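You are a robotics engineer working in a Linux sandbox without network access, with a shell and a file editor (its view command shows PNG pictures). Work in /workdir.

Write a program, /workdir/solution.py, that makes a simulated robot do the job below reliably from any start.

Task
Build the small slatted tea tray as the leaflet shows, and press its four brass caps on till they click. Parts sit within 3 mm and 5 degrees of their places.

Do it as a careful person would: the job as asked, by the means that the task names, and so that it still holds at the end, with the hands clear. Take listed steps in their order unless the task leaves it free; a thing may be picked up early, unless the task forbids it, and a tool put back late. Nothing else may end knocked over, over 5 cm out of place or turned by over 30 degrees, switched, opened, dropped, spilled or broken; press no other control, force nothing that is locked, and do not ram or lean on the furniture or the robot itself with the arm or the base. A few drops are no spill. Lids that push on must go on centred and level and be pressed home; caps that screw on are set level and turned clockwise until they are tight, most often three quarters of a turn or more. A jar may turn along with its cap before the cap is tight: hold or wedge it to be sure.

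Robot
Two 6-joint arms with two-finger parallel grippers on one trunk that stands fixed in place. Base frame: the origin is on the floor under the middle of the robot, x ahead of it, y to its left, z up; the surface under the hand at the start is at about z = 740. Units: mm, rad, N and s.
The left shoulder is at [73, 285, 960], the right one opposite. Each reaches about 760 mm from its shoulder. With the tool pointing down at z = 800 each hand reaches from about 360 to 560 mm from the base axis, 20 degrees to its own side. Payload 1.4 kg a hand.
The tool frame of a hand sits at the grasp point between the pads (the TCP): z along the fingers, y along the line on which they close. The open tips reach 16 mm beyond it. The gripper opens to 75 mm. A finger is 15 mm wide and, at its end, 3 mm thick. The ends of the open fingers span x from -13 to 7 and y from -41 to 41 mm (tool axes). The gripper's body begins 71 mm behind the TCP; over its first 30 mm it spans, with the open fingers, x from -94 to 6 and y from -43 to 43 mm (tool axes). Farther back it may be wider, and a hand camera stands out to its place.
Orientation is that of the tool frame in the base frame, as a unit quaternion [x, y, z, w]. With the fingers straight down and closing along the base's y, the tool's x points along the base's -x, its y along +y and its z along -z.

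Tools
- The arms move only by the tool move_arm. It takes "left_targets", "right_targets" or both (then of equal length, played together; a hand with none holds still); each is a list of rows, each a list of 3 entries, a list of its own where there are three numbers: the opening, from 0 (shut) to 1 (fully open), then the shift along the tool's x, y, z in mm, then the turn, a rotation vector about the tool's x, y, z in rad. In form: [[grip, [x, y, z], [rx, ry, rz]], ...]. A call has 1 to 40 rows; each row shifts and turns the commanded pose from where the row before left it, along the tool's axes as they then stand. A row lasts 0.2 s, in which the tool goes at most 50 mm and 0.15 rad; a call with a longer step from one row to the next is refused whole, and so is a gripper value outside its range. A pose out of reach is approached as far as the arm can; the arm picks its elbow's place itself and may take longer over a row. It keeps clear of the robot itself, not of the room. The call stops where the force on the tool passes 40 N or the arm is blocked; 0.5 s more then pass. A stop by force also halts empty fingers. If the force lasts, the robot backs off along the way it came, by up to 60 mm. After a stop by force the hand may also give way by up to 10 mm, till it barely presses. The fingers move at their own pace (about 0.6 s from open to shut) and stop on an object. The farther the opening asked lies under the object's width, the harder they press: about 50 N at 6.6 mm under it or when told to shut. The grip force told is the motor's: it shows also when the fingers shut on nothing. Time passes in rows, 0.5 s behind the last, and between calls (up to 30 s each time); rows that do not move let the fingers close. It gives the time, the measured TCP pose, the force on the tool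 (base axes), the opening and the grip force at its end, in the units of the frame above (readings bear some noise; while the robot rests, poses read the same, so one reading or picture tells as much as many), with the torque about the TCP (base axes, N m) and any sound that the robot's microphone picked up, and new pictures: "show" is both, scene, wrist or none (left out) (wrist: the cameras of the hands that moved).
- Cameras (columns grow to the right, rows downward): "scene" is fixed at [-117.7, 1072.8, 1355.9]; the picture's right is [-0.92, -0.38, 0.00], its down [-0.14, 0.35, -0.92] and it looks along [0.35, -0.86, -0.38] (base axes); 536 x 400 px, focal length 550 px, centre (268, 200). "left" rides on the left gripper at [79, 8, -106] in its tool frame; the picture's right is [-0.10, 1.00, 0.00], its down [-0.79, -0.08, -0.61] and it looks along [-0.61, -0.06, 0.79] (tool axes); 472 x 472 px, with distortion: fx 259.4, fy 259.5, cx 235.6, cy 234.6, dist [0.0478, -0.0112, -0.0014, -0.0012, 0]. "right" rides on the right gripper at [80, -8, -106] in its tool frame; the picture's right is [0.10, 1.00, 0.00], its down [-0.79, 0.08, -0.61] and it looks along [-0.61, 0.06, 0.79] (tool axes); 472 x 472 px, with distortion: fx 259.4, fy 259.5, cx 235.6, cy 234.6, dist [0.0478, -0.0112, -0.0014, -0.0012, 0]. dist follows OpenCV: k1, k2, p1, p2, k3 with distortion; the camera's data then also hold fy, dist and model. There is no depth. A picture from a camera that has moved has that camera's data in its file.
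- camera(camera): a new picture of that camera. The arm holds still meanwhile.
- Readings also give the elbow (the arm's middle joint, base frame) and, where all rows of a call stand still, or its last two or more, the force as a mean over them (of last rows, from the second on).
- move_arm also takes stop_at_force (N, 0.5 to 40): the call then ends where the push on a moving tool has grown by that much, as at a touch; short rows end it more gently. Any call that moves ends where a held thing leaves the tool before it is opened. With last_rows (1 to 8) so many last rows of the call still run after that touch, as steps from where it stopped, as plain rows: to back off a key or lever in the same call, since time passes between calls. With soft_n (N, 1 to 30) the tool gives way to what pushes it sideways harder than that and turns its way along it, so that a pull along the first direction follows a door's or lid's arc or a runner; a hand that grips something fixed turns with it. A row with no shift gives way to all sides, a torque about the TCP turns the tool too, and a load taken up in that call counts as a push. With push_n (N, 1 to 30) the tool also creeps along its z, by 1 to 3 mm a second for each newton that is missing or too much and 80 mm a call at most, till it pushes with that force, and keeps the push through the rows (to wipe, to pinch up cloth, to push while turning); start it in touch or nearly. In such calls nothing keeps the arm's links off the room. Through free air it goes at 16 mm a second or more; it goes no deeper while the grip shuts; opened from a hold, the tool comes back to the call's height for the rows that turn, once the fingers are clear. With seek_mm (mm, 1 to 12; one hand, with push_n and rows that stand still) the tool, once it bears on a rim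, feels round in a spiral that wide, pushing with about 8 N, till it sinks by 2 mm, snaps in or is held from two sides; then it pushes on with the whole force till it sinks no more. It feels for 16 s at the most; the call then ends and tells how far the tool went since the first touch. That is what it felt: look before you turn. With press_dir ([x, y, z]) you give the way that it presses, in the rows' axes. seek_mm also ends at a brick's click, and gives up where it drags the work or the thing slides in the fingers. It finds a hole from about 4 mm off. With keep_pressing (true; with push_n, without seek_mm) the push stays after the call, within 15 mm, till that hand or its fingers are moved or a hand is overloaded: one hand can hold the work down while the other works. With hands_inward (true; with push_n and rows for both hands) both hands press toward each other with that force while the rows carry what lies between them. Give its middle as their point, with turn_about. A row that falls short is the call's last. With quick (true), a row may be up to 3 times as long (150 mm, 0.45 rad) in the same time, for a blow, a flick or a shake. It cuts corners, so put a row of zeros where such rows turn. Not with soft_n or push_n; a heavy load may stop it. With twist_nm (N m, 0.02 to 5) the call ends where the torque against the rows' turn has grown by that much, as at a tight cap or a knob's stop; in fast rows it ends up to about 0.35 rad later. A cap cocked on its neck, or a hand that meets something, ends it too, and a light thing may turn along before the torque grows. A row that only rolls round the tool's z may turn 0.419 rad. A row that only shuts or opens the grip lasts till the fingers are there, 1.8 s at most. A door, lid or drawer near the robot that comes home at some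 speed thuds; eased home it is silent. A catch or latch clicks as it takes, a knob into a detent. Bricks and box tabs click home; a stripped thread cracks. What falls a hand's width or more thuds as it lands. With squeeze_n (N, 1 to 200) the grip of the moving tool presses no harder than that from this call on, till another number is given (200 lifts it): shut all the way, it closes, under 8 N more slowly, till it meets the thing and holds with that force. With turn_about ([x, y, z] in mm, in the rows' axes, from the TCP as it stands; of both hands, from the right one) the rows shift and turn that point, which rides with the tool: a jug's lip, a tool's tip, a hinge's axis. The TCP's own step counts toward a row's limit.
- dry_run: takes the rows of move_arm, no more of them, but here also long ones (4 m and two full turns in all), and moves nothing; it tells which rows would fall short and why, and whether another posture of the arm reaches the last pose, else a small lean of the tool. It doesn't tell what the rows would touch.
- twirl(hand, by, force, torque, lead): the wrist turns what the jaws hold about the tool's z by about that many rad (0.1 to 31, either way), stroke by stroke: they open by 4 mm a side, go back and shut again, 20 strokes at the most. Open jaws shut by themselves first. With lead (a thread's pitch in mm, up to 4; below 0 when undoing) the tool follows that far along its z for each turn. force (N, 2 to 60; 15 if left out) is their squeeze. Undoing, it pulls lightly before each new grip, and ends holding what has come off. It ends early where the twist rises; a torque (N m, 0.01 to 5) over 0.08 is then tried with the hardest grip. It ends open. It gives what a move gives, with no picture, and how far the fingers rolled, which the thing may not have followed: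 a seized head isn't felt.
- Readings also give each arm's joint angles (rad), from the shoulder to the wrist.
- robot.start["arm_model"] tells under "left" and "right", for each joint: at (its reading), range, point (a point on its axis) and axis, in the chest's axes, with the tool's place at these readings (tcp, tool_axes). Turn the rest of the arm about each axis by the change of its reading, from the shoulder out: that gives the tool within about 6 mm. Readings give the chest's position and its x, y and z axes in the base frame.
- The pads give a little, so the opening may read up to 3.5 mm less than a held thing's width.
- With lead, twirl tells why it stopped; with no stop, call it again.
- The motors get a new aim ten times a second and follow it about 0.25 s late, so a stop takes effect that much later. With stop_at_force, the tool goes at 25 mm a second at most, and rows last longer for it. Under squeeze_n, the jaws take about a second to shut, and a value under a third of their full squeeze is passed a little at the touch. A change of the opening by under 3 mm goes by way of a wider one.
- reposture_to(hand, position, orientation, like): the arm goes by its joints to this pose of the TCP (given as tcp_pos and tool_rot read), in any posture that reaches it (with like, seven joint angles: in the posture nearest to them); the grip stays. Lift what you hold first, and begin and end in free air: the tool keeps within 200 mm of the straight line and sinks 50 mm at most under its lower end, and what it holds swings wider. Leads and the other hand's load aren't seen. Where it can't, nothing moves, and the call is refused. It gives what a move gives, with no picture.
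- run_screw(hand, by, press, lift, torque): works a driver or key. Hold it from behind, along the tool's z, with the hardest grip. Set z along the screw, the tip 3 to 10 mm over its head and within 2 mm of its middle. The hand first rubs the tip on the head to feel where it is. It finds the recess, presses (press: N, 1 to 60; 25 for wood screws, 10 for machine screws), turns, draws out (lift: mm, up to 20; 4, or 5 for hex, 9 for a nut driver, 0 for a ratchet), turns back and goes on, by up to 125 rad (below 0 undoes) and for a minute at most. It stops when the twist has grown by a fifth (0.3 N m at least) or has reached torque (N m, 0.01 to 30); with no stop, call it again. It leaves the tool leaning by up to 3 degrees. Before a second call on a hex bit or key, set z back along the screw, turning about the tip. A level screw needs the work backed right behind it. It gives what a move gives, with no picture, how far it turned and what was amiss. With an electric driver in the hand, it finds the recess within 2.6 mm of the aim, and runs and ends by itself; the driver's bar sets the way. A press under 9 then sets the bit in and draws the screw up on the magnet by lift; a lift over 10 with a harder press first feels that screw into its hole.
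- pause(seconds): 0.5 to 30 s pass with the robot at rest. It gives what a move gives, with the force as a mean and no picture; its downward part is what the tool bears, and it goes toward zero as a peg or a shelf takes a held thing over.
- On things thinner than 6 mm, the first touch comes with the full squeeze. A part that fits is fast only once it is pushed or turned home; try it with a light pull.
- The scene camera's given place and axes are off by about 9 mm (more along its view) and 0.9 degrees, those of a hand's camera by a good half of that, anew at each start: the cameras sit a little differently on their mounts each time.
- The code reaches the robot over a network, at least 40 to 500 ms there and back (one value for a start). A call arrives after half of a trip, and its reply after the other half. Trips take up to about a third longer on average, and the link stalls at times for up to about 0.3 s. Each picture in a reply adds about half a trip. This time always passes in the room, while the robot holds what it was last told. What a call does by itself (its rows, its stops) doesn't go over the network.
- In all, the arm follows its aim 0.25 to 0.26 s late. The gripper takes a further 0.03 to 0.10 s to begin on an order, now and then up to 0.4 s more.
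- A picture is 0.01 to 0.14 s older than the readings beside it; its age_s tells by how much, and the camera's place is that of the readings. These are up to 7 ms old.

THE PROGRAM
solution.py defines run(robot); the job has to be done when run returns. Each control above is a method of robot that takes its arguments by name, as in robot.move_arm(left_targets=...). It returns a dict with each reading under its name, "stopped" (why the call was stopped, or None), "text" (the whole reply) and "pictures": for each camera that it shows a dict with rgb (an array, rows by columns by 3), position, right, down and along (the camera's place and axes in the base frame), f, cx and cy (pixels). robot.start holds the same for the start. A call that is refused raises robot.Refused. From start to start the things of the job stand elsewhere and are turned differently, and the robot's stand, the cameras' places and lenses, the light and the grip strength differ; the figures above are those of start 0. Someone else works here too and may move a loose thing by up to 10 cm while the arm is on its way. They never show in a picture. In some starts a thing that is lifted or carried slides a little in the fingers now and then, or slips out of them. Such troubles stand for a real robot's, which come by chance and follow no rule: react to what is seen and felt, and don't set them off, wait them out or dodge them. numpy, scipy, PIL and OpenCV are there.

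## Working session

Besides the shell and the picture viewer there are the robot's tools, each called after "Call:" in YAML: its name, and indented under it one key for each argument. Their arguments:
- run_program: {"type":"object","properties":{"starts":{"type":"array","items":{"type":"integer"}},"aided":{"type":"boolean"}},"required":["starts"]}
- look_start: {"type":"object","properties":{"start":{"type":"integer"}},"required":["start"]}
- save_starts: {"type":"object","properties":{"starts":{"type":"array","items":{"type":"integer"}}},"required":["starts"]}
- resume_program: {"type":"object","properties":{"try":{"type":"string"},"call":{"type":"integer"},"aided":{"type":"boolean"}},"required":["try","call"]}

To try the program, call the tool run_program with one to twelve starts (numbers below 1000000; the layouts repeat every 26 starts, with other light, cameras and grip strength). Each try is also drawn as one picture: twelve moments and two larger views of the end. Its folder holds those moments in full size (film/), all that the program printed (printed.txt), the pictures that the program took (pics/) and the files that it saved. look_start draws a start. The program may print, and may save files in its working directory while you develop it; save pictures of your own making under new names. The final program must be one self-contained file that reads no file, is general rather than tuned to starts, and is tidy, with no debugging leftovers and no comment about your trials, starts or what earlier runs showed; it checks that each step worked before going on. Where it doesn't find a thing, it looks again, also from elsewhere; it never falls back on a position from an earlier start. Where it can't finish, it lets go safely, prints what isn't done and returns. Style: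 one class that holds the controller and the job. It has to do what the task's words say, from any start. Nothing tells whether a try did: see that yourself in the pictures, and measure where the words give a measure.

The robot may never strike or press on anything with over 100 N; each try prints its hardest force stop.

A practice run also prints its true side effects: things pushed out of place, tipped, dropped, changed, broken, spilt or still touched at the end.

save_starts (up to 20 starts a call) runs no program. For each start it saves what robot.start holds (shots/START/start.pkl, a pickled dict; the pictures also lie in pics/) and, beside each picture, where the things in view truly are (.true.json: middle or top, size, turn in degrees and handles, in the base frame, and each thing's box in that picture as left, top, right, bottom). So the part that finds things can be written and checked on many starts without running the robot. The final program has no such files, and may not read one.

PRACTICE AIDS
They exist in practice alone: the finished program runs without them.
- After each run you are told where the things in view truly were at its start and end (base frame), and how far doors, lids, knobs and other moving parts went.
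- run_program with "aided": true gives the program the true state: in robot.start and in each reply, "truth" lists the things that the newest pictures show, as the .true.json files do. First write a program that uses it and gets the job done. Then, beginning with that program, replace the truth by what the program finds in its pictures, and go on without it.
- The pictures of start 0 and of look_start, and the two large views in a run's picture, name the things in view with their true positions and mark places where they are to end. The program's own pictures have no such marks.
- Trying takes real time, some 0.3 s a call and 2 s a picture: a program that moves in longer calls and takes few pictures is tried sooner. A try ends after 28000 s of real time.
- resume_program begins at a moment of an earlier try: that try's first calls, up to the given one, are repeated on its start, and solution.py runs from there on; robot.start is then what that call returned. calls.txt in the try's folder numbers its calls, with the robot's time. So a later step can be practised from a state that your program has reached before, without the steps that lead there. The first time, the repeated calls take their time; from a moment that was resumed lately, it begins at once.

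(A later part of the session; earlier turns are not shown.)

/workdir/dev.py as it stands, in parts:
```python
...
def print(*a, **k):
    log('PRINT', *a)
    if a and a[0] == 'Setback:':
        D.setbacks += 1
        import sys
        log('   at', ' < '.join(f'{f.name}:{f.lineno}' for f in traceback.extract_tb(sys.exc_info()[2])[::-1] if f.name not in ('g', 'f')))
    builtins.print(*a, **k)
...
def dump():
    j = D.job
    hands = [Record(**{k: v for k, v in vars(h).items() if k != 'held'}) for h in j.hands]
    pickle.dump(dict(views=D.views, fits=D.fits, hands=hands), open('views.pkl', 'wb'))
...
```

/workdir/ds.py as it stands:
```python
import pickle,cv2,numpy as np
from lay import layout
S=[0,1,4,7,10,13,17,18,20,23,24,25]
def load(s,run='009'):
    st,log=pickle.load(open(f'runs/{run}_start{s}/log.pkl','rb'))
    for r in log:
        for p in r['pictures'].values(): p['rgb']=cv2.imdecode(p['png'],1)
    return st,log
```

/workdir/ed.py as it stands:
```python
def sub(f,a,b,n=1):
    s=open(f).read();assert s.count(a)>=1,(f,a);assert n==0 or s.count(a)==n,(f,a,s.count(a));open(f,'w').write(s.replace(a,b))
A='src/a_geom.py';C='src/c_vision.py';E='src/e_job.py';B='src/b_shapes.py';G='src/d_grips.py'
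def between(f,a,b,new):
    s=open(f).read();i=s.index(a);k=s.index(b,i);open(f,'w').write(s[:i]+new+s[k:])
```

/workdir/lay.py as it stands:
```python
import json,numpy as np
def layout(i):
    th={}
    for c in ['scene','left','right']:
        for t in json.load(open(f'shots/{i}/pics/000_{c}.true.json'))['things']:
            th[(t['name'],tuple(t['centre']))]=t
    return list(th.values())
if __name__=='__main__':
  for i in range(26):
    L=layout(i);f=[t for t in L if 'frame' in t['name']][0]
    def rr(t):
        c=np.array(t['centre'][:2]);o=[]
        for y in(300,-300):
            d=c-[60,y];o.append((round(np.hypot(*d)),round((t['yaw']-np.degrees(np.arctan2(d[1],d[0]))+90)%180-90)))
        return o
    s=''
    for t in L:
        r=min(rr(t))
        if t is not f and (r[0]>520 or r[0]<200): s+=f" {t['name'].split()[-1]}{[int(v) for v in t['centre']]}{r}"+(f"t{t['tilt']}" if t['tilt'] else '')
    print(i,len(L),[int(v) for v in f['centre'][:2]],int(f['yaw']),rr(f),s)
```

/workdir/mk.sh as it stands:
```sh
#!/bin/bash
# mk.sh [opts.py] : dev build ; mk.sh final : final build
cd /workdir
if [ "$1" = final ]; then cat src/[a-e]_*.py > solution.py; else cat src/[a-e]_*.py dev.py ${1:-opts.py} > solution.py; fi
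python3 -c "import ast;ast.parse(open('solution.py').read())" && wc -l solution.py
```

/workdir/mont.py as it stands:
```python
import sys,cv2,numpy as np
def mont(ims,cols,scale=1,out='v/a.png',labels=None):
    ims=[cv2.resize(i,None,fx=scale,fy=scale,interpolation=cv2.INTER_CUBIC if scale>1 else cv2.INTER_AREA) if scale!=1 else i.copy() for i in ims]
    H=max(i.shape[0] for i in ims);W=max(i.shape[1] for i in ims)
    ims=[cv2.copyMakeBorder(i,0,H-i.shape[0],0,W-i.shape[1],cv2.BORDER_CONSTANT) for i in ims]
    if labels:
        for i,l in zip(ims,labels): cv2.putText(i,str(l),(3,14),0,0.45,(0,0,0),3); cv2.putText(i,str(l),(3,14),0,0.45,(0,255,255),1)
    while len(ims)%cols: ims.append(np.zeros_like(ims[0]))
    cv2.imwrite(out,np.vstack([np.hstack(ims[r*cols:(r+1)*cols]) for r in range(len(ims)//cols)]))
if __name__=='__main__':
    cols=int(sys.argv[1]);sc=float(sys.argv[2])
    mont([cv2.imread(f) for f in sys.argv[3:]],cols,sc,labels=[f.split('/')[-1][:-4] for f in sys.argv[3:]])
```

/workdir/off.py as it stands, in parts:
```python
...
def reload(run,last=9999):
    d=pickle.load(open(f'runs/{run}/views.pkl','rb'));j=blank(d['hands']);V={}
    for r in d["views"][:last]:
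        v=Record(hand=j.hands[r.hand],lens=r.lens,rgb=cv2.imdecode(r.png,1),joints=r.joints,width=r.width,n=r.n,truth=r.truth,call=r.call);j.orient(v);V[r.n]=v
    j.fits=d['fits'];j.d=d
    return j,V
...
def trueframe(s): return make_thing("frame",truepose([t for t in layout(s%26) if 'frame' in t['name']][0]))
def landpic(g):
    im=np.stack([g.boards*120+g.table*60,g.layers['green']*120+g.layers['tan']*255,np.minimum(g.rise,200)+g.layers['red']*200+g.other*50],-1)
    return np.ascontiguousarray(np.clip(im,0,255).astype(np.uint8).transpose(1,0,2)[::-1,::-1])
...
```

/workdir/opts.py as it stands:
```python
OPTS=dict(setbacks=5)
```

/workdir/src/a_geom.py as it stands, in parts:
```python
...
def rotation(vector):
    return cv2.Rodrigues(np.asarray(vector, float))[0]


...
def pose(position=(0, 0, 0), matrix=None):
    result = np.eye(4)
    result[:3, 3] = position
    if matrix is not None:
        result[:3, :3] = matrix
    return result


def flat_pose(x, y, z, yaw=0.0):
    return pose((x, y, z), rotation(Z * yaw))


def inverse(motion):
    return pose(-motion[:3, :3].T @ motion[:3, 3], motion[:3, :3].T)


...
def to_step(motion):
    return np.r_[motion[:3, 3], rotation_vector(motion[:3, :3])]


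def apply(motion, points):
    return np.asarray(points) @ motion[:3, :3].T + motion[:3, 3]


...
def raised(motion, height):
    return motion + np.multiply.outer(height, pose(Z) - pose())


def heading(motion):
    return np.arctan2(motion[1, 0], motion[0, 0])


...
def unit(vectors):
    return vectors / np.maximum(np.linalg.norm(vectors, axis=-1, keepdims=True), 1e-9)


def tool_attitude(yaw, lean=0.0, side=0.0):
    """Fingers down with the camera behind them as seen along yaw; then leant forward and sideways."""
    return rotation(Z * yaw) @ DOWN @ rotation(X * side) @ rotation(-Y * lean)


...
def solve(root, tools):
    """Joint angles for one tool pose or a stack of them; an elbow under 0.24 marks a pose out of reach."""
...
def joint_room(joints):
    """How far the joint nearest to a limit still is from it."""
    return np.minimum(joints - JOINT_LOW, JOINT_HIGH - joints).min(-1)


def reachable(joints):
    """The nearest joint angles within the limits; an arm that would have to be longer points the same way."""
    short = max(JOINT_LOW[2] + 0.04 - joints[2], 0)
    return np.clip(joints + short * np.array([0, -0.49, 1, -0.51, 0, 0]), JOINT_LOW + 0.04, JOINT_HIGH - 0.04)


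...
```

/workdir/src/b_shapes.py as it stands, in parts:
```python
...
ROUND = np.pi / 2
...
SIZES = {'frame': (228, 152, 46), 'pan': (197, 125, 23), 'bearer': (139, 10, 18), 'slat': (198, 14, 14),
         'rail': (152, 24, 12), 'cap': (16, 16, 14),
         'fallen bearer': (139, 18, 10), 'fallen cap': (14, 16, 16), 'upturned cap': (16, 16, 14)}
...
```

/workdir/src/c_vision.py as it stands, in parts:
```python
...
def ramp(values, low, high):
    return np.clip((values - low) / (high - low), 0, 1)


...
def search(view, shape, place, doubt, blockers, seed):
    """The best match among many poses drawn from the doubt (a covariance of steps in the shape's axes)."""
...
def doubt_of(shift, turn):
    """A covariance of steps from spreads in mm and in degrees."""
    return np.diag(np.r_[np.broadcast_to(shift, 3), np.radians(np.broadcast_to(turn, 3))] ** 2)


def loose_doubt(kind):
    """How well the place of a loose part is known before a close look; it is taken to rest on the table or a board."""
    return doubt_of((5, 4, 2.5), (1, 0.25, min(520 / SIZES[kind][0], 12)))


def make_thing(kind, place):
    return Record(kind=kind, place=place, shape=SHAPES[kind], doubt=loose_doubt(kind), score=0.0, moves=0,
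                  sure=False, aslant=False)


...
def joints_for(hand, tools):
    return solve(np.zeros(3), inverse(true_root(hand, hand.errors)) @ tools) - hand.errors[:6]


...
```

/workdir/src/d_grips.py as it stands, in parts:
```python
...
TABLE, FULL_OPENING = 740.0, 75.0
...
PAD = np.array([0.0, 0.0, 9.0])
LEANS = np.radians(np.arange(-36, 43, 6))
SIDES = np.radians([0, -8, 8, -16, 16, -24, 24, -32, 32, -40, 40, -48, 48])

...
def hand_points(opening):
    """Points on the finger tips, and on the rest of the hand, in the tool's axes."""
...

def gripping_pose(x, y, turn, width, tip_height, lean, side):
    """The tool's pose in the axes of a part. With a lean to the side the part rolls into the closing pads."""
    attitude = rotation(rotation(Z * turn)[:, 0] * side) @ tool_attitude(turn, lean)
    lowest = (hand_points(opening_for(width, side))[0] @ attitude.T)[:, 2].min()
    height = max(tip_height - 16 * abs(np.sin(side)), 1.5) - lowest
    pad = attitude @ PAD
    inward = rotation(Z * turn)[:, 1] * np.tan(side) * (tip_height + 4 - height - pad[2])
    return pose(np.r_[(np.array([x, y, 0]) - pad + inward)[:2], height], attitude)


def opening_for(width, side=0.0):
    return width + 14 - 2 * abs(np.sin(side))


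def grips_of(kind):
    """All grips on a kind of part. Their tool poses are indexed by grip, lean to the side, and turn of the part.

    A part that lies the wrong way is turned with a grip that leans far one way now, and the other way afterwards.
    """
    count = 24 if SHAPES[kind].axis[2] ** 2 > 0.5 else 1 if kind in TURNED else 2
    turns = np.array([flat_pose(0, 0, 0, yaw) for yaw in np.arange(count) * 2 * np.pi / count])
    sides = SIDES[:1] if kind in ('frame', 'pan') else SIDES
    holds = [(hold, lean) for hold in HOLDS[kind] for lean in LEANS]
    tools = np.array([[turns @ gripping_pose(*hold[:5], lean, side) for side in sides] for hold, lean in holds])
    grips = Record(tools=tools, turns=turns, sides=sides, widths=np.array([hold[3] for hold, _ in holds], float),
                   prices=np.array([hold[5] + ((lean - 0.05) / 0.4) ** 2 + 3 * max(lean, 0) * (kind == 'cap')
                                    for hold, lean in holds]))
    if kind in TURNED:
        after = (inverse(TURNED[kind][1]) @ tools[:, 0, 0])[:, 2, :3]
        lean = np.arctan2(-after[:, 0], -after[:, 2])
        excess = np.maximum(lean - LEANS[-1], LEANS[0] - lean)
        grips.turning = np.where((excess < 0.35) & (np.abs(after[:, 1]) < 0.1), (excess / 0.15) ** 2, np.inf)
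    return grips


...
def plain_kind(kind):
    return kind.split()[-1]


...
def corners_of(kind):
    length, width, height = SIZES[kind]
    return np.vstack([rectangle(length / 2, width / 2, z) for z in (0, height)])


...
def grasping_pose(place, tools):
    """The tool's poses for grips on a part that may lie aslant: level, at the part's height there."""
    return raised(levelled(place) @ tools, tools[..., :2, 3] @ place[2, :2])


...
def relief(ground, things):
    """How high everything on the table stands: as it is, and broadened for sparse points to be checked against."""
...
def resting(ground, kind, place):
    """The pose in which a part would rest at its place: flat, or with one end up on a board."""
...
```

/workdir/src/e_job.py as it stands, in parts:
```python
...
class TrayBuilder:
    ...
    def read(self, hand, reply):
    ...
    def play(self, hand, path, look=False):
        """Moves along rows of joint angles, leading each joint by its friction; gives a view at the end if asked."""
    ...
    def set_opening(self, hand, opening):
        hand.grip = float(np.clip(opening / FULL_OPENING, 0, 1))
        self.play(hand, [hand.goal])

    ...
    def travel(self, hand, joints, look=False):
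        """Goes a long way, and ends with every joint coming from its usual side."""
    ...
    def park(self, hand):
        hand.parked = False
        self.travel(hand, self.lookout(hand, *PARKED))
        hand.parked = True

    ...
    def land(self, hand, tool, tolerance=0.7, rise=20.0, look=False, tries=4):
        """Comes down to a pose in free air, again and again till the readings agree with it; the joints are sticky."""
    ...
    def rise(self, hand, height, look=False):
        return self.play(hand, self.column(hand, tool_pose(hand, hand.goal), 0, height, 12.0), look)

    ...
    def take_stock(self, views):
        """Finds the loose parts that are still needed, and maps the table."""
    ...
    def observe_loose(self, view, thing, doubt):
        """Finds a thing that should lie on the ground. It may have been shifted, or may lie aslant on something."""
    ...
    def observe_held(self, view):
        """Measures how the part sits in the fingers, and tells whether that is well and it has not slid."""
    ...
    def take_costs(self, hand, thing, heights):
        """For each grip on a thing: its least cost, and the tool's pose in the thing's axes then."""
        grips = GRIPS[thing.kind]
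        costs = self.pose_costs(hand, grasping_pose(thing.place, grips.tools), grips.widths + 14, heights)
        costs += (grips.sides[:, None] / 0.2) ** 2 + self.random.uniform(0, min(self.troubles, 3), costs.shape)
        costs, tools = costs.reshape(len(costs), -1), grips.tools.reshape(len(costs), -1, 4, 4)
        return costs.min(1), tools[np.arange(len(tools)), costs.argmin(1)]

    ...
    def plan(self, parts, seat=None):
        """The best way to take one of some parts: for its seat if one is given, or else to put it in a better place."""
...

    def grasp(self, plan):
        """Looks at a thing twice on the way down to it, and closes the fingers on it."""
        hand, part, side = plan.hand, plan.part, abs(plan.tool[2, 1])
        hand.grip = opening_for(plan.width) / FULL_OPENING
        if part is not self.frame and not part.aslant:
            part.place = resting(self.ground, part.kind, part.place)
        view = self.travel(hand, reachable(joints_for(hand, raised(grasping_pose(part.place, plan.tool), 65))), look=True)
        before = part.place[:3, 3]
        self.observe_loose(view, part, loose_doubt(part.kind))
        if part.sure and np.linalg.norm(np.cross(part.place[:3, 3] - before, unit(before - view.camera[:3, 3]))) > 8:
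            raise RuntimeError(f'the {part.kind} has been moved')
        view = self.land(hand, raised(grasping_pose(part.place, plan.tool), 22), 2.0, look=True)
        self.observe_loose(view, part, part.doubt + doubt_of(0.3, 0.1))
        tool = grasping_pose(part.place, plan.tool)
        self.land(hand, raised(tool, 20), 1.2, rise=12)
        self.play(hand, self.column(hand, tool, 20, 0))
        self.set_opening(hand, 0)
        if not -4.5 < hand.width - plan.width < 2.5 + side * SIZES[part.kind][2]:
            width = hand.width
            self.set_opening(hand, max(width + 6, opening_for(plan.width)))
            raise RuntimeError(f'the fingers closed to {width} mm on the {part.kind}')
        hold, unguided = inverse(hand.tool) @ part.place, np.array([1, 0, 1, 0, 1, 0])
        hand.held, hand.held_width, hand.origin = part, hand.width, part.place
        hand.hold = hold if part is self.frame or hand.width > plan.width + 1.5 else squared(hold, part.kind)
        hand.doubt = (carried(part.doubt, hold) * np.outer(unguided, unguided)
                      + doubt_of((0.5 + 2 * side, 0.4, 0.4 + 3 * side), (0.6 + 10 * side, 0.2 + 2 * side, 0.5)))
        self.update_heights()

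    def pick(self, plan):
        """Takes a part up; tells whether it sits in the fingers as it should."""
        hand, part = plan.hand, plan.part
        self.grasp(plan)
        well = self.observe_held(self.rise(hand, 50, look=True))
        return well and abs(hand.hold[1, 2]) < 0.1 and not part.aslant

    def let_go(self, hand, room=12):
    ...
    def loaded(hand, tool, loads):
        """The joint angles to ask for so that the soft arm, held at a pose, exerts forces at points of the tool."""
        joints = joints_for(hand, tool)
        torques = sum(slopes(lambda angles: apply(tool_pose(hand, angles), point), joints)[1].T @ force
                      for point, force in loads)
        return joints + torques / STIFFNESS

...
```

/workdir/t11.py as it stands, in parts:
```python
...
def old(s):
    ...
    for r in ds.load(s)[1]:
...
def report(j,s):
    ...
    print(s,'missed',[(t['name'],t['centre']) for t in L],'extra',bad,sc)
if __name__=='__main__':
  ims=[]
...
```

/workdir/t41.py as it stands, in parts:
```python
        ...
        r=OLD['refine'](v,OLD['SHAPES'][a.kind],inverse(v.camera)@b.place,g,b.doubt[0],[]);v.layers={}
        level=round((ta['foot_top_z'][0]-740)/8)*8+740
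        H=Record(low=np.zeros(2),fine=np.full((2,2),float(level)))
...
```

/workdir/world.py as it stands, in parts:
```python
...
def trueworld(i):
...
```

```bash
cd /workdir; cat > t48.py <<'EOF'
exec(open('t11.py').read().split("if __name__")[0])
out={}
for s in map(int,sys.argv[1:]):
    j,V=old(s);j.take_stock(V);report(j,s)
    L=layout(s);o=[];E=[]
    for p in j.parts:
        c=apply(p.place,Z*SIZES[p.kind][2]/2);m=[t for t in L if plain_kind(p.kind) in t['name'] and 'board' not in t['name'] and np.linalg.norm(c-t['centre'])<14]
        if not m: continue
        t=m[0];r=resting(j.ground,p.kind,p.place);zs=apply(r,corners_of(p.kind))[:,2]
        E.append(c-t['centre'])
        if t['tilt']<45 and max(abs(zs.min()-t['foot_top_z'][0]),abs(zs.max()-t['foot_top_z'][1]))>2.5: o.append(f"{p.kind}{t['centre']} true {t['foot_top_z']} rest {zs.min():.0f},{zs.max():.0f} fit {c[2]:.0f}")
    print('    ',np.abs(E).max(0).round(),*o,flush=True)
    out[s]=Record(boards=np.packbits(j.ground.boards),shape=j.ground.boards.shape)
pickle.dump(out,open(f'boards_{sys.argv[1]}.pkl','wb'))
EOF
export OMP_NUM_THREADS=1 OPENBLAS_NUM_THREADS=1; python3 -c "
import pickle;print(sorted(pickle.load(open('cal009.pkl','rb'))))" 2>&1 | tail -1; ls runs | tr '\n' ' ' | cut -c1-1500
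```

```text
[0, 1, 4, 7, 10, 13, 17, 18, 20, 23, 24, 25]
003_start1 005_start0 006_start2 006_start7 006_start8 007_start2 007_start7 007_start8 008_start2 008_start8 009_start0 009_start1 009_start10 009_start13 009_start17 009_start18 009_start20 009_start23 009_start24 009_start25 009_start4 009_start7 010_start18 011_start2 011_start5 012_start22 012_start5 012_start6 013_start22 013_start5 014_start5 015_start5 016_start12 016_start5 016_start6 016_start8 017_start19 017_start24 018_start12 018_start5 018_start8 019_start12 019_start5 019_start8 020_start12 020_start5 020_start8 021_start12 021_start2 021_start22 021_start6 021_start8 022_start5 022_start6 022_start8 023_start5 023_start8 024_start6 024_start8 025_start2 025_start22 025_start8 026_start11 026_start12 026_start17 026_start2 026_start24 026_start4 026_start5 026_start7 027_start7 028_start1 028_start12 028_start17 028_start18 028_start24 028_start3 028_start5 028_start7 029_start3 029_start5 
```

```bash
cd /workdir; export OMP_NUM_THREADS=1 OPENBLAS_NUM_THREADS=1; sed -i 's/^for s in map(int,sys.argv\[1:\]):/for s in sys.argv[1:]:/; s/^    j,V=old(s);j.take_stock(V);report(j,s)/    if "_" in s: j,V=reload(s,38);s=int(s.split("start")[1]);j.frame=trueframe(s);V=[v for v in V.values() if v.width<5]\n    else: s=int(s);j,V=old(s)\n    j.take_stock(V);report(j,s)/' t48.py; (python3 t48.py 0 1 4 7 10 13 17 18 20 > o1.txt 2>&1 &  python3 t48.py 23 24 25 029_start3 029_start5 026_start11 026_start12 026_start2 025_start22 024_start6 > o2.txt 2>&1; wait); cat o1.txt o2.txt | cut -c1-330
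```

```text
0 missed [] extra [] {'pan': 0.92, 'slat': 0.82, 'rail': 0.91, 'bearer': 0.89, 'cap': 0.66}
     [7. 4. 5.]
1 missed [] extra [] {'pan': 0.95, 'slat': 0.97, 'rail': 0.91, 'bearer': 0.85, 'cap': 0.75}
     [4. 6. 6.]
4 missed [] extra [] {'pan': 0.87, 'slat': 0.95, 'rail': 0.99, 'cap': 0.76, 'bearer': 0.79}
     [4. 4. 4.] pan[667.0, -369.0, 759.0] true [748.0, 771.0] rest 740,779 fit 755
7 missed [] extra [] {'pan': 0.92, 'slat': 0.91, 'rail': 1.04, 'cap': 0.8, 'bearer': 0.81}
     [2. 5. 5.]
10 missed [] extra [] {'pan': 0.89, 'slat': 0.93, 'cap': 0.76, 'rail': 0.95, 'bearer': 0.75}
     [5. 4. 5.]
13 missed [] extra [] {'pan': 0.8, 'slat': 0.97, 'rail': 0.89, 'bearer': 0.94, 'cap': 0.71}
     [3. 4. 6.]
17 missed [] extra [] {'pan': 0.87, 'slat': 0.98, 'cap': 0.68, 'rail': 0.92, 'bearer': 0.87}
     [8. 5. 4.] bearer[786.0, 277.0, 753.0] true [740.0, 767.0] rest 740,758 fit 753
18 missed [] extra [] {'pan': 0.92, 'slat': 1.04, 'rail': 0.71, 'bearer': 0.89, 'cap': 0.61}
     [6. 6. 4.]
20 missed [] extra [] {'pan': 0.94, 'slat': 0.96, 'rail': 0.92, 'bearer': 0.93, 'cap': 0.78}
     [9. 7. 9.]
23 missed [] extra [] {'pan': 0.88, 'slat': 1.0, 'rail': 0.93, 'bearer': 0.92, 'cap': 0.71}
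     [2. 7. 3.]
24 missed [] extra [] {'pan': 0.92, 'slat': 0.98, 'rail': 1.04, 'cap': 0.59, 'bearer': 0.83}
     [5. 5. 5.] bearer[634.0, 315.0, 757.0] true [748.0, 766.0] rest 740,768 fit 757
25 missed [] extra [] {'pan': 0.96, 'slat': 0.96, 'rail': 0.87, 'bearer': 0.87, 'cap': 0.83}
     [4. 7. 5.]
3 missed [] extra [] {'pan': 0.87, 'slat': 0.95, 'rail': 0.92, 'bearer': 0.9, 'cap': 0.77}
     [3. 6. 5.]
5 missed [] extra [('slat', [170.0, 246.0, 745.0], 1.01)] {'pan': 0.83, 'slat': 0.97, 'rail': 1.04, 'bearer': 0.87, 'cap': 0.73}
     [2. 5. 5.]
Traceback (most recent call last):
  File "/workdir/t48.py", line 4, in <module>
    if "_" in s: j,V=reload(s,38);s=int(s.split("start")[1]);j.frame=trueframe(s);V=[v for v in V.values() if v.width<5]
                     ~~~~~~^^^^^^
  File "<string>", line 12, in reload
FileNotFoundError: [Errno 2] No such file or directory: 'runs/026_start11/views.pkl'
```

```bash
cd /workdir; cat > t49.py <<'EOF'
exec(open('off.py').read());exec(open('world.py').read())
for i in range(26):
    w=trueworld(i)
    o=[]
    for p in w.parts:
        x,y,z=p.place[:3,3]
        if x<235 or np.hypot(x-60,abs(y)-300)>610: o.append(f"{p.kind}({x:.0f},{y:.0f},{z:.0f},{np.degrees(heading(p.place)):.0f}){'t' if p.tilt>30 else ''}")
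    print(i,*o)
EOF
python3 t49.py; cat t42.py | head -30
```

```text
0 slat(234,-84,740,88) cap(225,-425,740,-180)
1 bearer(796,323,740,-37)
2
3 bearer(719,136,740,33)
4 pan(667,-369,748,-161)
5 slat(215,220,748,-90) rail(227,-370,748,179) cap(211,-143,740,-108)
6 slat(228,292,740,-89)
7 slat(166,300,740,-90)t cap(201,-117,740,-79)
8
9 bearer(716,276,745,133)
10 slat(223,178,740,84) rail(229,-275,740,-97) bearer(689,211,740,174)
11 bearer(743,103,740,4)
12 slat(209,249,748,93) rail(208,-498,746,61) cap(212,-190,740,-162)
13
14 bearer(710,300,745,-138)
15 bearer(716,256,746,-9)
16 bearer(673,270,748,-90) bearer(710,317,748,95)
17 bearer(721,138,746,98) bearer(786,277,744,-31) cap(732,-95,740,8)
18
19
20 slat(734,388,740,-67)
21 bearer(717,242,740,-76)
22 bearer(685,340,744,-151)
23 bearer(651,-43,740,91)
24
25 bearer(683,141,740,126) cap(228,-568,740,-149)
exec(open('off.py').read());import re
o=pickle.load(open('runs/027_start7/body.pkl','rb'))
S=[]
for n,a,b,t,_ in o:
    m=re.search(r"fall short: row 8 \(row 8: the arm would meet the robot's body; short by ([\d.]+)",t)
    if m: S.append((n,pose(X*float(m[1]))@b))
def gap(p): return (p[:,0]-165+2*np.maximum(abs(p[:,2]-845)-25,0))
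P0=np.vstack(hand_points(30));rows=[]
for n,T in S:
    g=gap(apply(T,P0));i=g.argmin();rows.append((g[i],n,*T[:3,3],*P0[i],*apply(T,P0[i]),*T[:3,2]))
rows=np.array(rows);rows=rows[abs(rows[:,3])<400];rows=rows[np.argsort(-rows[:,0])]
np.set_printoptions(precision=1)
print(len(rows),np.percentile(rows[:,0],[0,5,25,50,75,90,100]));print(rows[:25])
tips=rows[rows[:,7]>-20];print(len(tips));print(tips[:30])
```

```bash
cd /workdir; cat > e4.py <<'EOF'
from ed import *
sub(G,'SIDES = np.radians([0, -8, 8, -16, 16, -24, 24, -32, 32, -40, 40, -48, 48])','SIDES = np.radians([0] + [sign * side for side in (8, 16, 24, 28, 32, 36, 44) for sign in (1, -1)])')
between(G,'def gripping_pose','def grips_of','''def jaws(width, height, side):
    """Where the open pads stand on their line, counted from the middle of a part's foot, and how much of it they catch.

    With a lean to the side, the lower finger comes down right beside the part so that the upper one gets over it.
    """
    sine, cosine = abs(np.sin(side)), np.cos(side)
    gap = 7 - 14 * sine
    low, high = 1.6 * sine - (width / 2 + gap) * cosine, width / 2 * cosine + (height - 5) * sine + 7
    return Record(middle=(low + high) / 2, opening=high - low, catch=(height - 1.6) * cosine - (width + max(gap, 0)) * sine)


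def gripping_pose(x, y, turn, width, tip_height, height, lean, side):
    """The tool's pose in the axes of a part. With a lean to the side the part rolls into the closing pads."""
    span, attitude = jaws(width, height, side), rotation(rotation(Z * turn)[:, 0] * side) @ tool_attitude(turn, lean)
    lowest = (hand_points(span.opening)[0] @ attitude.T)[:, 2].min()
    offset = np.r_[-(attitude @ PAD)[:2], max(tip_height - 16 * abs(np.sin(side)), 1) - lowest]
    closing = attitude[:, 1] * np.sign(attitude[2, 1])
    level = closing * (1, 1, 0)
    return pose(offset + (x, y, 0) + level * (span.middle - offset @ closing) / np.cos(side) ** 2, attitude)


''')
sub(G,'''    sides = SIDES[:1] if kind in ('frame', 'pan') else SIDES
''','''    sides, height = SIDES[:1] if kind in ('frame', 'pan') else SIDES, SIZES[kind][2]
''')
sub(G,'gripping_pose(*hold[:5], lean, side)','gripping_pose(*hold[:5], height, lean, side)')
sub(G,'''    grips = Record(tools=tools, turns=turns, sides=sides, widths=np.array([hold[3] for hold, _ in holds], float),
''','''    catches = np.array([[jaws(hold[3], height, side).catch for side in sides] for hold, _ in holds])
    grips = Record(tools=tools, turns=turns, widths=np.array([hold[3] for hold, _ in holds], float),
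                   side_prices=np.where(catches > 1.5, (sides / 0.2) ** 2 + 6 * ramp(catches, 5, 1.5) ** 2, np.inf),
''')
sub(E,'costs += (grips.sides[:, None] / 0.2) ** 2 + self.random','costs += grips.side_prices[..., None] + self.random')
between(E,'    def grasp(self','        if not -4.5 < hand.width','''    def grasp(self, plan):
        """Looks at a thing twice on the way down to it, and closes the fingers on it."""
        hand, part, side = plan.hand, plan.part, abs(plan.tool[2, 1])
        opening = jaws(plan.width, SIZES[part.kind][2], np.arcsin(side)).opening

        def over(height):
            tool = grasping_pose(part.place, plan.tool)
            return pose(height * unit(Z - tool[:3, 1] * tool[2, 1])) @ tool

        hand.grip = opening / FULL_OPENING
        if part is not self.frame and not part.aslant:
            part.place = resting(self.ground, part.kind, part.place)
        view, before = self.travel(hand, reachable(joints_for(hand, over(65))), look=True), part.place[:3, 3]
        self.observe_loose(view, part, loose_doubt(part.kind))
        if part.sure and np.linalg.norm(np.cross(part.place[:3, 3] - before, unit(before - view.camera[:3, 3]))) > 8:
            raise RuntimeError(f'the {part.kind} has been moved')
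        self.observe_loose(self.land(hand, over(22), 2.0, look=True), part, part.doubt + doubt_of(0.3, 0.1))
        self.land(hand, over(20), 1.2, rise=12)
        leaning = [self.loaded(hand, over(0), [(PAD, -Z * 3 * ramp(side, 0.15, 0.4))])] * 3
        self.play(hand, [reachable(joints) for joints in [joints_for(hand, over(height)) for height in (13, 7, 3, 0)] + leaning])
        self.set_opening(hand, 0)
''')
sub(E,'max(width + 6, opening_for(plan.width))','max(width + 6, opening)')
sub(E,'return well and abs(hand.hold[1, 2]) < 0.1 and not part.aslant','return well and abs(hand.hold[1, 2]) < 0.1')
sub(E,'''        hand, part = plan.hand, plan.part
        self.grasp(plan)
        well = self.observe_held(self.rise(hand, 50, look=True))
        return well and abs(hand.hold[1, 2]) < 0.1
''','''        self.grasp(plan)
        return self.observe_held(self.rise(plan.hand, 50, look=True)) and abs(plan.hand.hold[1, 2]) < 0.1
''')
EOF
python3 e4.py; grep -n "opening_for" src/*.py mock.py dev.py; cat > t50.py <<'EOF'
exec(open('off.py').read());exec(open('world.py').read())
for i,kind,p in [(5,'slat',(173,246,740,-90)),(7,'slat',(166,300,740,-90)),(20,'slat',(734,388,740,-67)),(17,'cap',(732,-95,740,0)),(17,'bearer',(786,277,744,-31)),(1,'bearer',(796,323,740,-37))]:
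    w=trueworld(i);w.parts=[];t=make_thing(kind,flat_pose(*p[:3],np.radians(p[3])));H=relief(w.ground,[w.frame])
    for h in w.hands:
        c,T=w.take_costs(h,t,H)
        for k in np.argsort(c)[:2]:
            if np.isfinite(c[k]): print(i,kind,h.name,round(c[k],1),T[k][:3,3],'lean',np.degrees(LEANS[k%len(LEANS)]).round(),'side',np.degrees(np.arcsin(T[k][2,1])).round(),joints_for(h,t.place@T[k]))
EOF
python3 t50.py
```

```text
5 slat left 16.6 [35.    5.61 19.82] lean 0.0 side -36.0 [-0.55  0.6   2.27  0.82 -0.31 -1.11]
5 slat left 17.3 [27.78  6.11 20.51] lean 18.0 side 36.0 [-0.39  0.59  2.3   0.94  0.07  1.89]
5 slat right 16.5 [77.78  6.11 20.51] lean 18.0 side 36.0 [1.12 1.2  0.94 0.95 0.69 0.33]
5 slat right 16.7 [78.66  6.08 20.47] lean 24.0 side 36.0 [1.11 1.08 1.19 0.7  0.72 0.26]
20 slat left 10.1 [-79.5   -5.08  20.36] lean 30.0 side 32.0 [ 0.3   1.34  0.7   0.49 -0.47 -1.47]
20 slat left 10.1 [-78.66  -5.19  20.54] lean 24.0 side 32.0 [ 0.27  1.34  0.7   0.5  -0.34 -1.45]
17 bearer left 4.4 [-66.02  -0.99  17.98] lean 42.0 side 16.0 [ 0.02  1.4   0.57  0.41 -0.19 -0.6 ]
17 bearer left 7.0 [-48.02  -2.52  19.1 ] lean 42.0 side 28.0 [-0.04  1.38  0.68  0.23 -0.02 -0.69]
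1 bearer left 6.5 [-66.02  -2.52  19.1 ] lean 42.0 side 28.0 [ 0.09  1.38  0.69  0.23 -0.19 -0.84]
1 bearer left 9.3 [-65.29  -3.42  19.71] lean 36.0 side 32.0 [ 0.05  1.42  0.59  0.31 -0.05 -0.86]
```

```bash
cd /workdir; python3 t42.py | cut -c1-150 | head -28; ls runs/027_start7; ls *.py | tr '\n' ' '; grep -l body.pkl *.py
```

```text
254 [-135.   -83.6  -22.9   -5.8    3.5    9.9   63.5]
[[  63.5    0.   316.  -201.7  753.8    6.   -50.  -130.   228.5 -172.1  858.3    0.6   -0.5   -0.6]
 [  63.3    1.   320.   228.9  752.4    6.   -50.  -130.   228.3  165.1  835.8    0.7    0.1   -0.7]
 [  63.     1.   317.   164.1  752.3    6.    50.  -130.   228.   172.8  859.3    0.6    0.3   -0.7]
 [  62.2    0.   318.     4.   752.5    6.   -50.  -130.   227.2  -74.2  823.8    0.6    0.3   -0.7]
 [  61.9    1.   215.  -305.4  899.5    5.    16.5   14.3  202.6 -312.3  882.2    0.2   -0.7   -0.7]
 [  60.5    0.   248.   369.   882.7   96.    30.   -93.   117.4  370.8  924.     0.4   -0.2   -0.9]
 [  57.4    1.   260.  -326.   874.4   96.    30.   -93.   136.6 -280.6  912.9    0.3   -0.5   -0.8]
 [  55.8    1.   314.   120.6  753.9    6.    50.  -130.   220.8  143.3  855.1    0.6    0.2   -0.8]
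 [  51.1    1.   212.  -275.1  896.4    5.    16.5   14.3  204.4 -270.6  875.9    0.5   -0.1   -0.9]
 [  34.3    1.   227.  -229.   837.9   96.   -30.   -93.   117.  -264.9  911.2    0.1    0.4   -0.9]
 [  32.3    0.   321.   397.7  783.6  110.   -30.  -111.   178.   333.3  810.4    0.7   -0.1   -0.7]
 [  25.7    0.   235.   240.6  864.3   96.   -30.   -93.   110.3  207.2  910.2    0.3    0.3   -0.9]
 [  21.1    0.   162.   302.6  899.8    5.    16.5   14.3  155.6  318.4  885.2   -0.3   -0.1   -1. ]
 [  21.     1.   243.  -330.9  856.2    6.    50.   -71.   186.  -265.9  866.1    0.4   -0.7   -0.6]
 [  19.4    0.   165.   326.7  782.6    6.   -31.   -36.   178.4  296.2  817.    -0.5   -0.    -0.8]
 [  19.     1.   166.  -216.8  782.6    6.    42.   -61.   184.  -163.2  830.7   -0.5   -0.2   -0.8]
 [  18.2    0.   191.   296.5  794.3  -30.    20.   -14.   180.2  324.6  818.5   -0.6   -0.    -0.8]
 [  18.     1.   234.  -256.3  860.8   96.    30.   -93.   111.9 -299.2  905.6    0.4    0.1   -0.9]
 [  16.6    0.   182.   300.7  773.2  -49.   -25.   -36.   181.6  265.5  828.7   -0.7   -0.    -0.7]
 [  15.1    0.   191.   294.7  795.   -30.   -20.   -14.   180.1  277.1  827.7   -0.6   -0.2   -0.8]
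 [  14.5    1.   224.  -194.7  774.7  -94.    50.   -71.   164.1 -148.   877.7   -0.4   -0.    -0.9]
 [  14.2    0.   177.   242.9  778.2    6.   -31.   -36.   179.2  234.   825.2   -0.6   -0.2   -0.8]
 [  13.2    1.   202.  -171.6  848.2   96.    30.   -93.   101.8 -243.2  908.2    0.1    0.4   -0.9]
 [  10.5    1.   194.  -293.5  843.5    6.    31.   -36.   175.5 -252.1  858.7   -0.1   -0.6   -0.8]
 [  10.     1.   185.  -178.4  781.2    6.   -31.   -36.   175.  -181.4  828.    -0.5   -0.    -0.9]]
65
[[  61.9    1.   215.  -305.4  899.5    5.    16.5   14.3  202.6 -312.3  882.2    0.2   -0.7   -0.7]
body.pkl
calls.txt
film
film.png
log.txt
pics
printed.txt
solution.py
views.pkl
base.py dev.py dev_old.py devbase.py ds.py e1.py e2.py e3.py e4.py ed.py exp2.py exp3.py exp4.py exp5.py fit0.py kin.py lay.py m1.py m2.py m3.py m4.py m5.py mock.py mont.py o1.py o2.py o3.py o4.py o5.py o6.py o7.py off.py opts.py p1.py p2.py p3.py p4.py plot.py plotlay.py rv.py solution.py t1.py t10.py t11.py t12.py t13.py t14.py t15.py t16.py t17.py t18.py t19.py t2.py t20.py t21.py t22.py t23.py t24.py t25.py t26.py t27.py t28.py t29.py t3.py t30.py t31.py t32.py t33.py t34.py t35.py t36.py t37.py t38.py t39.py t4.py t40.py t41.py t42.py t43.py t44.py t45.py t46.py t47.py t48.py t49.py t5.py t50.py t6.py t7.py t8.py t9.py vd.py vis0.py world.py o7.py
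t33.py
t36.py
t42.py
```

```bash
cd /workdir; cat o7.py | head -30; cat > o8.py <<'EOF'
def probe(job):
    import re
    out = []
    for hand in sorted(job.hands, key=lambda hand: abs(hand.tool[1, 3])): job.park(hand)
    for hand in job.hands:
        job.hands[0].grip = job.hands[1].grip = 23 / 75
        job.travel(hand, reachable(solve(hand.root, pose((300, 170, 860), tool_attitude(0.5 if hand.number else -0.5)))))
        for y in (130, 170, 210, 240, 300, 370):
            for yaw in (ROUND, -ROUND):
                for lean in (-20, 0, 20, 35):
                    for side in (16, 24, 30, 36):
                        A = rotation(Y * np.radians(side)) @ tool_attitude(yaw, np.radians(lean))
                        b = pose((150, y, 760), A); a = pose((230, y, 760), A); top = raised(a, 60)
                        if min(joint_room(solve(hand.root, t)) for t in (a, top, pose((172, y, 760), A))) < 0.03: continue
                        rows = []; cur = hand.aim
                        for t in (top, a, b):
                            s = to_step(inverse(cur) @ t); rows.append([hand.grip, s[:3].tolist(), s[3:].tolist()]); cur = t
                        r = job.robot.r.dry_run(**{hand.name + '_targets': rows})
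                        out.append((hand.number, y, yaw, lean, side, b, r['text']))
        job.park(hand)
    pickle.dump(out, open('body.pkl', 'wb'))
OPTS = dict(main=probe)
EOF
./mk.sh o8.py
```

```text
def main(job):
    R=job.robot.r; rng=np.random.default_rng(1); out=[]
    for hand in sorted(job.hands, key=lambda hand: abs(hand.tool[1, 3])): job.park(hand)
    for hand in job.hands:
        job.travel(hand, job.lookout(hand,0,300,0)); hand.grip=0.4; job.play(hand,[hand.goal])
        n=0
        while n<170:
            y=rng.uniform(-520,520); z=rng.uniform(750,900)
            A=tool_attitude(rng.uniform(-np.pi,np.pi),np.radians(rng.uniform(-40,42)),np.radians(rng.uniform(-50,50)))
            way=[pose((x,y,z),A) for x in np.linspace(330,110,12)]
            if min(joint_room(solve(hand.root,T)) for T in way)<0.05: continue
            qs=np.linspace(hand.goal,solve(hand.root,raised(way[0],0)),8)[1:]
            P=[forward(hand.root,q) for q in qs]+[way[-1]]
            rows=[];cur=hand.aim
            for T in P:
                s=to_step(inverse(cur)@T);rows.append([0.4,s[:3].tolist(),s[3:].tolist()]);cur=T
            try: r=R.dry_run(**{hand.name+'_targets':rows})
            except R.Refused as e: log('refused',e); continue
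            out.append((hand.number,way[0],way[-1],r['text'],{k:v for k,v in r.items() if k not in('text','pictures','truth')}));n+=1
        job.park(hand)
    pickle.dump(out,open('body.pkl','wb'))
    hand=job.hands[0]
    for el in (0.9,0.75,0.65,0.58,0.52,0.47,0.42):
        for lean in (0.45,):
            q=np.array([-0.5,1.3-el/2,el,0,0,0]); q[3]=np.pi-lean-q[1]-q[2]
            F=[]
            try:
                job.travel(hand,q)
                for d in ([.2,0,0,0,0,0],[0,-.1,0,.1,0,0],[0,.1,0,-.1,0,0],[0,-.05,.1,-.05,0,0],[0,.05,-.1,.05,0,0],[-.2,0,0,0,0,0],[0,-.02,0,0,0,0],[0,.02,0,0,0,0]):
                    job.play(hand,paced([hand.goal,hand.goal+d]));F.append(round(float(np.linalg.norm(job.reply['left_contact_force']))))
2161 solution.py
```

Call:
run_program:
  starts: [7]
  aided: true

```text
start 7: the program ran to its end; ended at 47 s after 98 calls; force stops 0; side effects: none; picture: runs/030_start7/film.png
truly, at the start (base frame, mm): tea tray frame middle [425.0, 9.0, 773.0], turned -94.0 degrees; small drip pan middle [506.0, -324.0, 759.0], turned -180.0 degrees; tray slat middle [166.0, 300.0, 747.0], turned -90.0 degrees; tray slat middle [271.0, 343.0, 755.0], turned 92.0 degrees; tray slat middle [301.0, 270.0, 755.0], turned -90.0 degrees; tray slat middle [344.0, 270.0, 755.0], turned -90.0 degrees; tray slat middle [387.0, 270.0, 755.0], turned -90.0 degrees; tray slat middle [430.0, 270.0, 755.0], turned -90.0 degrees; notched bearer middle [634.0, 281.0, 749.0], turned -26.0 degrees; end rail middle [267.0, -218.0, 754.0], turned -89.0 degrees; notched bearer middle [495.0, 241.0, 757.0], turned 113.0 degrees; end rail middle [237.0, 0.0, 746.0], turned -33.0 degrees; brass cap middle [296.0, -336.0, 755.0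], turned -77.0 degrees; brass cap middle [201.0, -117.0, 747.0], turned -79.0 degrees; brass cap middle [262.0, -109.0, 747.0], turned 79.0 degrees; brass cap middle [313.0, -257.0, 755.0], turned 26.0 degrees
truly, at the end (base frame, mm): tea tray frame middle [425.0, 9.0, 773.0], turned -94.0 degrees; small drip pan middle [506.0, -324.0, 759.0], turned -180.0 degrees; tray slat middle [166.0, 300.0, 747.0], turned -90.0 degrees; tray slat middle [271.0, 343.0, 755.0], turned 92.0 degrees; tray slat middle [301.0, 270.0, 755.0], turned -90.0 degrees; tray slat middle [344.0, 270.0, 755.0], turned -90.0 degrees; tray slat middle [387.0, 270.0, 755.0], turned -90.0 degrees; tray slat middle [430.0, 270.0, 755.0], turned -90.0 degrees; notched bearer middle [634.0, 281.0, 749.0], turned -26.0 degrees; end rail middle [267.0, -218.0, 754.0], turned -89.0 degrees; notched bearer middle [495.0, 241.0, 757.0], turned 113.0 degrees; end rail middle [237.0, 0.0, 746.0], turned -33.0 degrees; brass cap middle [296.0, -336.0, 755.0], turned -77.0 degrees; brass cap middle [201.0, -117.0, 747.0], turned -79.0 degrees; brass cap middle [262.0, -109.0, 747.0], turned 79.0 degrees; brass cap middle [313.0, -257.0, 755.0], turned 26.0 degrees
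filled --------------- 47.0 6 {}
```

```bash
cd /workdir; cat > t51.py <<'EOF'
exec(open('off.py').read());import re
o=pickle.load(open('runs/030_start7/body.pkl','rb'))
R={}
for n,y,yaw,lean,side,b,t in o:
    m=re.search(r"row 3: the arm would meet the robot's body; short by ([\d.]+)",t)
    P=apply(b,np.vstack(hand_points(23)));need=(165+14*ramp(abs(abs(P[:,1])-300),90,50)-2*np.maximum(abs(P[:,2]-845)-25,0)-P[:,0]).max()+150
    R.setdefault((n,y,round(yaw),lean),[]).append(f"s{side}:"+(f'{150+float(m[1]):.0f}' if m and 'row 2' not in t and 'row 1' not in t else 'ok' if 'every' in t else '?')+f'({need:.0f})')
for k,v in R.items(): print(k,*v)
print([t for *_,t in o if 'body' not in t and 'every' not in t][:2])
j,V=reload('028_start7',38);j.frame=trueframe(7);V=[v for v in V.values() if v.width<5];j.take_stock(V)
g=j.ground
for y in (-400,-300,-100,100,200,300,400):
    i=int((y-g.low[1])/2);print(y,'table from',g.low[0]+2*np.argmax(g.table[i]),'green',g.low[0]+2*np.argmax(g.layers['green'][i]>.5),'board',g.low[0]+2*np.argmax(g.boards[i]))
im=landpic(g);cv2.imwrite('v/a.png',im)
EOF
python3 t51.py
```

```text
(0, 130, 2, 0) s36:171(169)
(0, 130, -2, -20) s16:195(197) s24:190(192) s30:186(185) s36:182(180)
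(0, 130, -2, 0) s16:187(193) s24:176(182) s30:174(173) s36:170(164)
(0, 130, -2, 20) s30:175(178) s36:171(171)
(0, 130, -2, 35) s36:173(173)
(0, 170, 2, 0) s30:175(187) s36:171(178)
(0, 170, -2, -20) s16:195(197) s24:190(192) s30:186(185) s36:182(180)
(0, 170, -2, 0) s16:187(193) s24:176(182) s30:174(173) s36:170(164)
(0, 170, -2, 20) s30:175(178) s36:171(171)
(0, 210, 2, 0) s36:171(178)
(0, 210, 2, 20) s30:176(176) s36:173(167)
(0, 210, -2, -20) s16:195(197) s24:190(192) s30:186(185) s36:182(180)
(0, 210, -2, 0) s24:176(184) s30:174(175) s36:170(166)
(0, 210, -2, 20) s36:171(178)
(0, 240, 2, 0) s36:171(178)
(0, 240, 2, 20) s30:176(181) s36:173(172)
(0, 240, 2, 35) s36:175(173)
(0, 240, -2, -20) s16:195(198) s24:190(192) s30:186(185) s36:182(180)
(0, 240, -2, 0) s30:174(185) s36:170(176)
(0, 240, -2, 20) s36:171(181)
(0, 240, -2, 35) s36:173(187)
(0, 300, 2, -20) s30:188(194) s36:184(186)
(0, 300, 2, 0) s36:171(178)
(0, 300, 2, 20) s36:173(181)
(0, 300, 2, 35) s36:175(187)
(0, 300, -2, -20) s30:186(194) s36:182(186)
(0, 300, -2, 0) s36:170(178)
(0, 300, -2, 20) s36:171(181)
(0, 300, -2, 35) s36:173(187)
(0, 370, 2, -20) s16:190(197) s24:184(192) s30:181(185) s36:179(180)
(0, 370, 2, 0) s30:175(182) s36:171(173)
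(0, 370, 2, 20) s36:173(181)
(0, 370, 2, 35) s36:175(187)
(0, 370, -2, 0) s36:170(178)
(0, 370, -2, 20) s30:175(179) s36:171(168)
(0, 370, -2, 35) s36:173(173)
(1, 130, 2, 20) s16:187(195) s24:179(184) s30:175(176) s36:171(167)
(1, 130, 2, 35) s16:189(198) s24:182(188) s30:176(181) s36:174(173)
(1, 170, 2, 20) s16:187(195) s24:179(184) s30:175(176)
(1, 170, 2, 35) s16:189(198) s24:182(188) s30:176(181) s36:173(173)
(1, 210, 2, 35) s16:189(198) s24:182(188) s30:176(181) s36:173(173)
(1, 240, 2, 35) s16:189(201) s24:181(188) s30:176(181) s36:173(173)
[]
-400 table from 148.0 green 158.0 board 60.0
-300 table from 148.0 green 158.0 board 198.0
-100 table from 148.0 green 160.0 board 60.0
100 table from 148.0 green 160.0 board 60.0
200 table from 150.0 green 162.0 board 196.0
300 table from 150.0 green 174.0 board 196.0
400 table from 150.0 green 172.0 board 60.0
```

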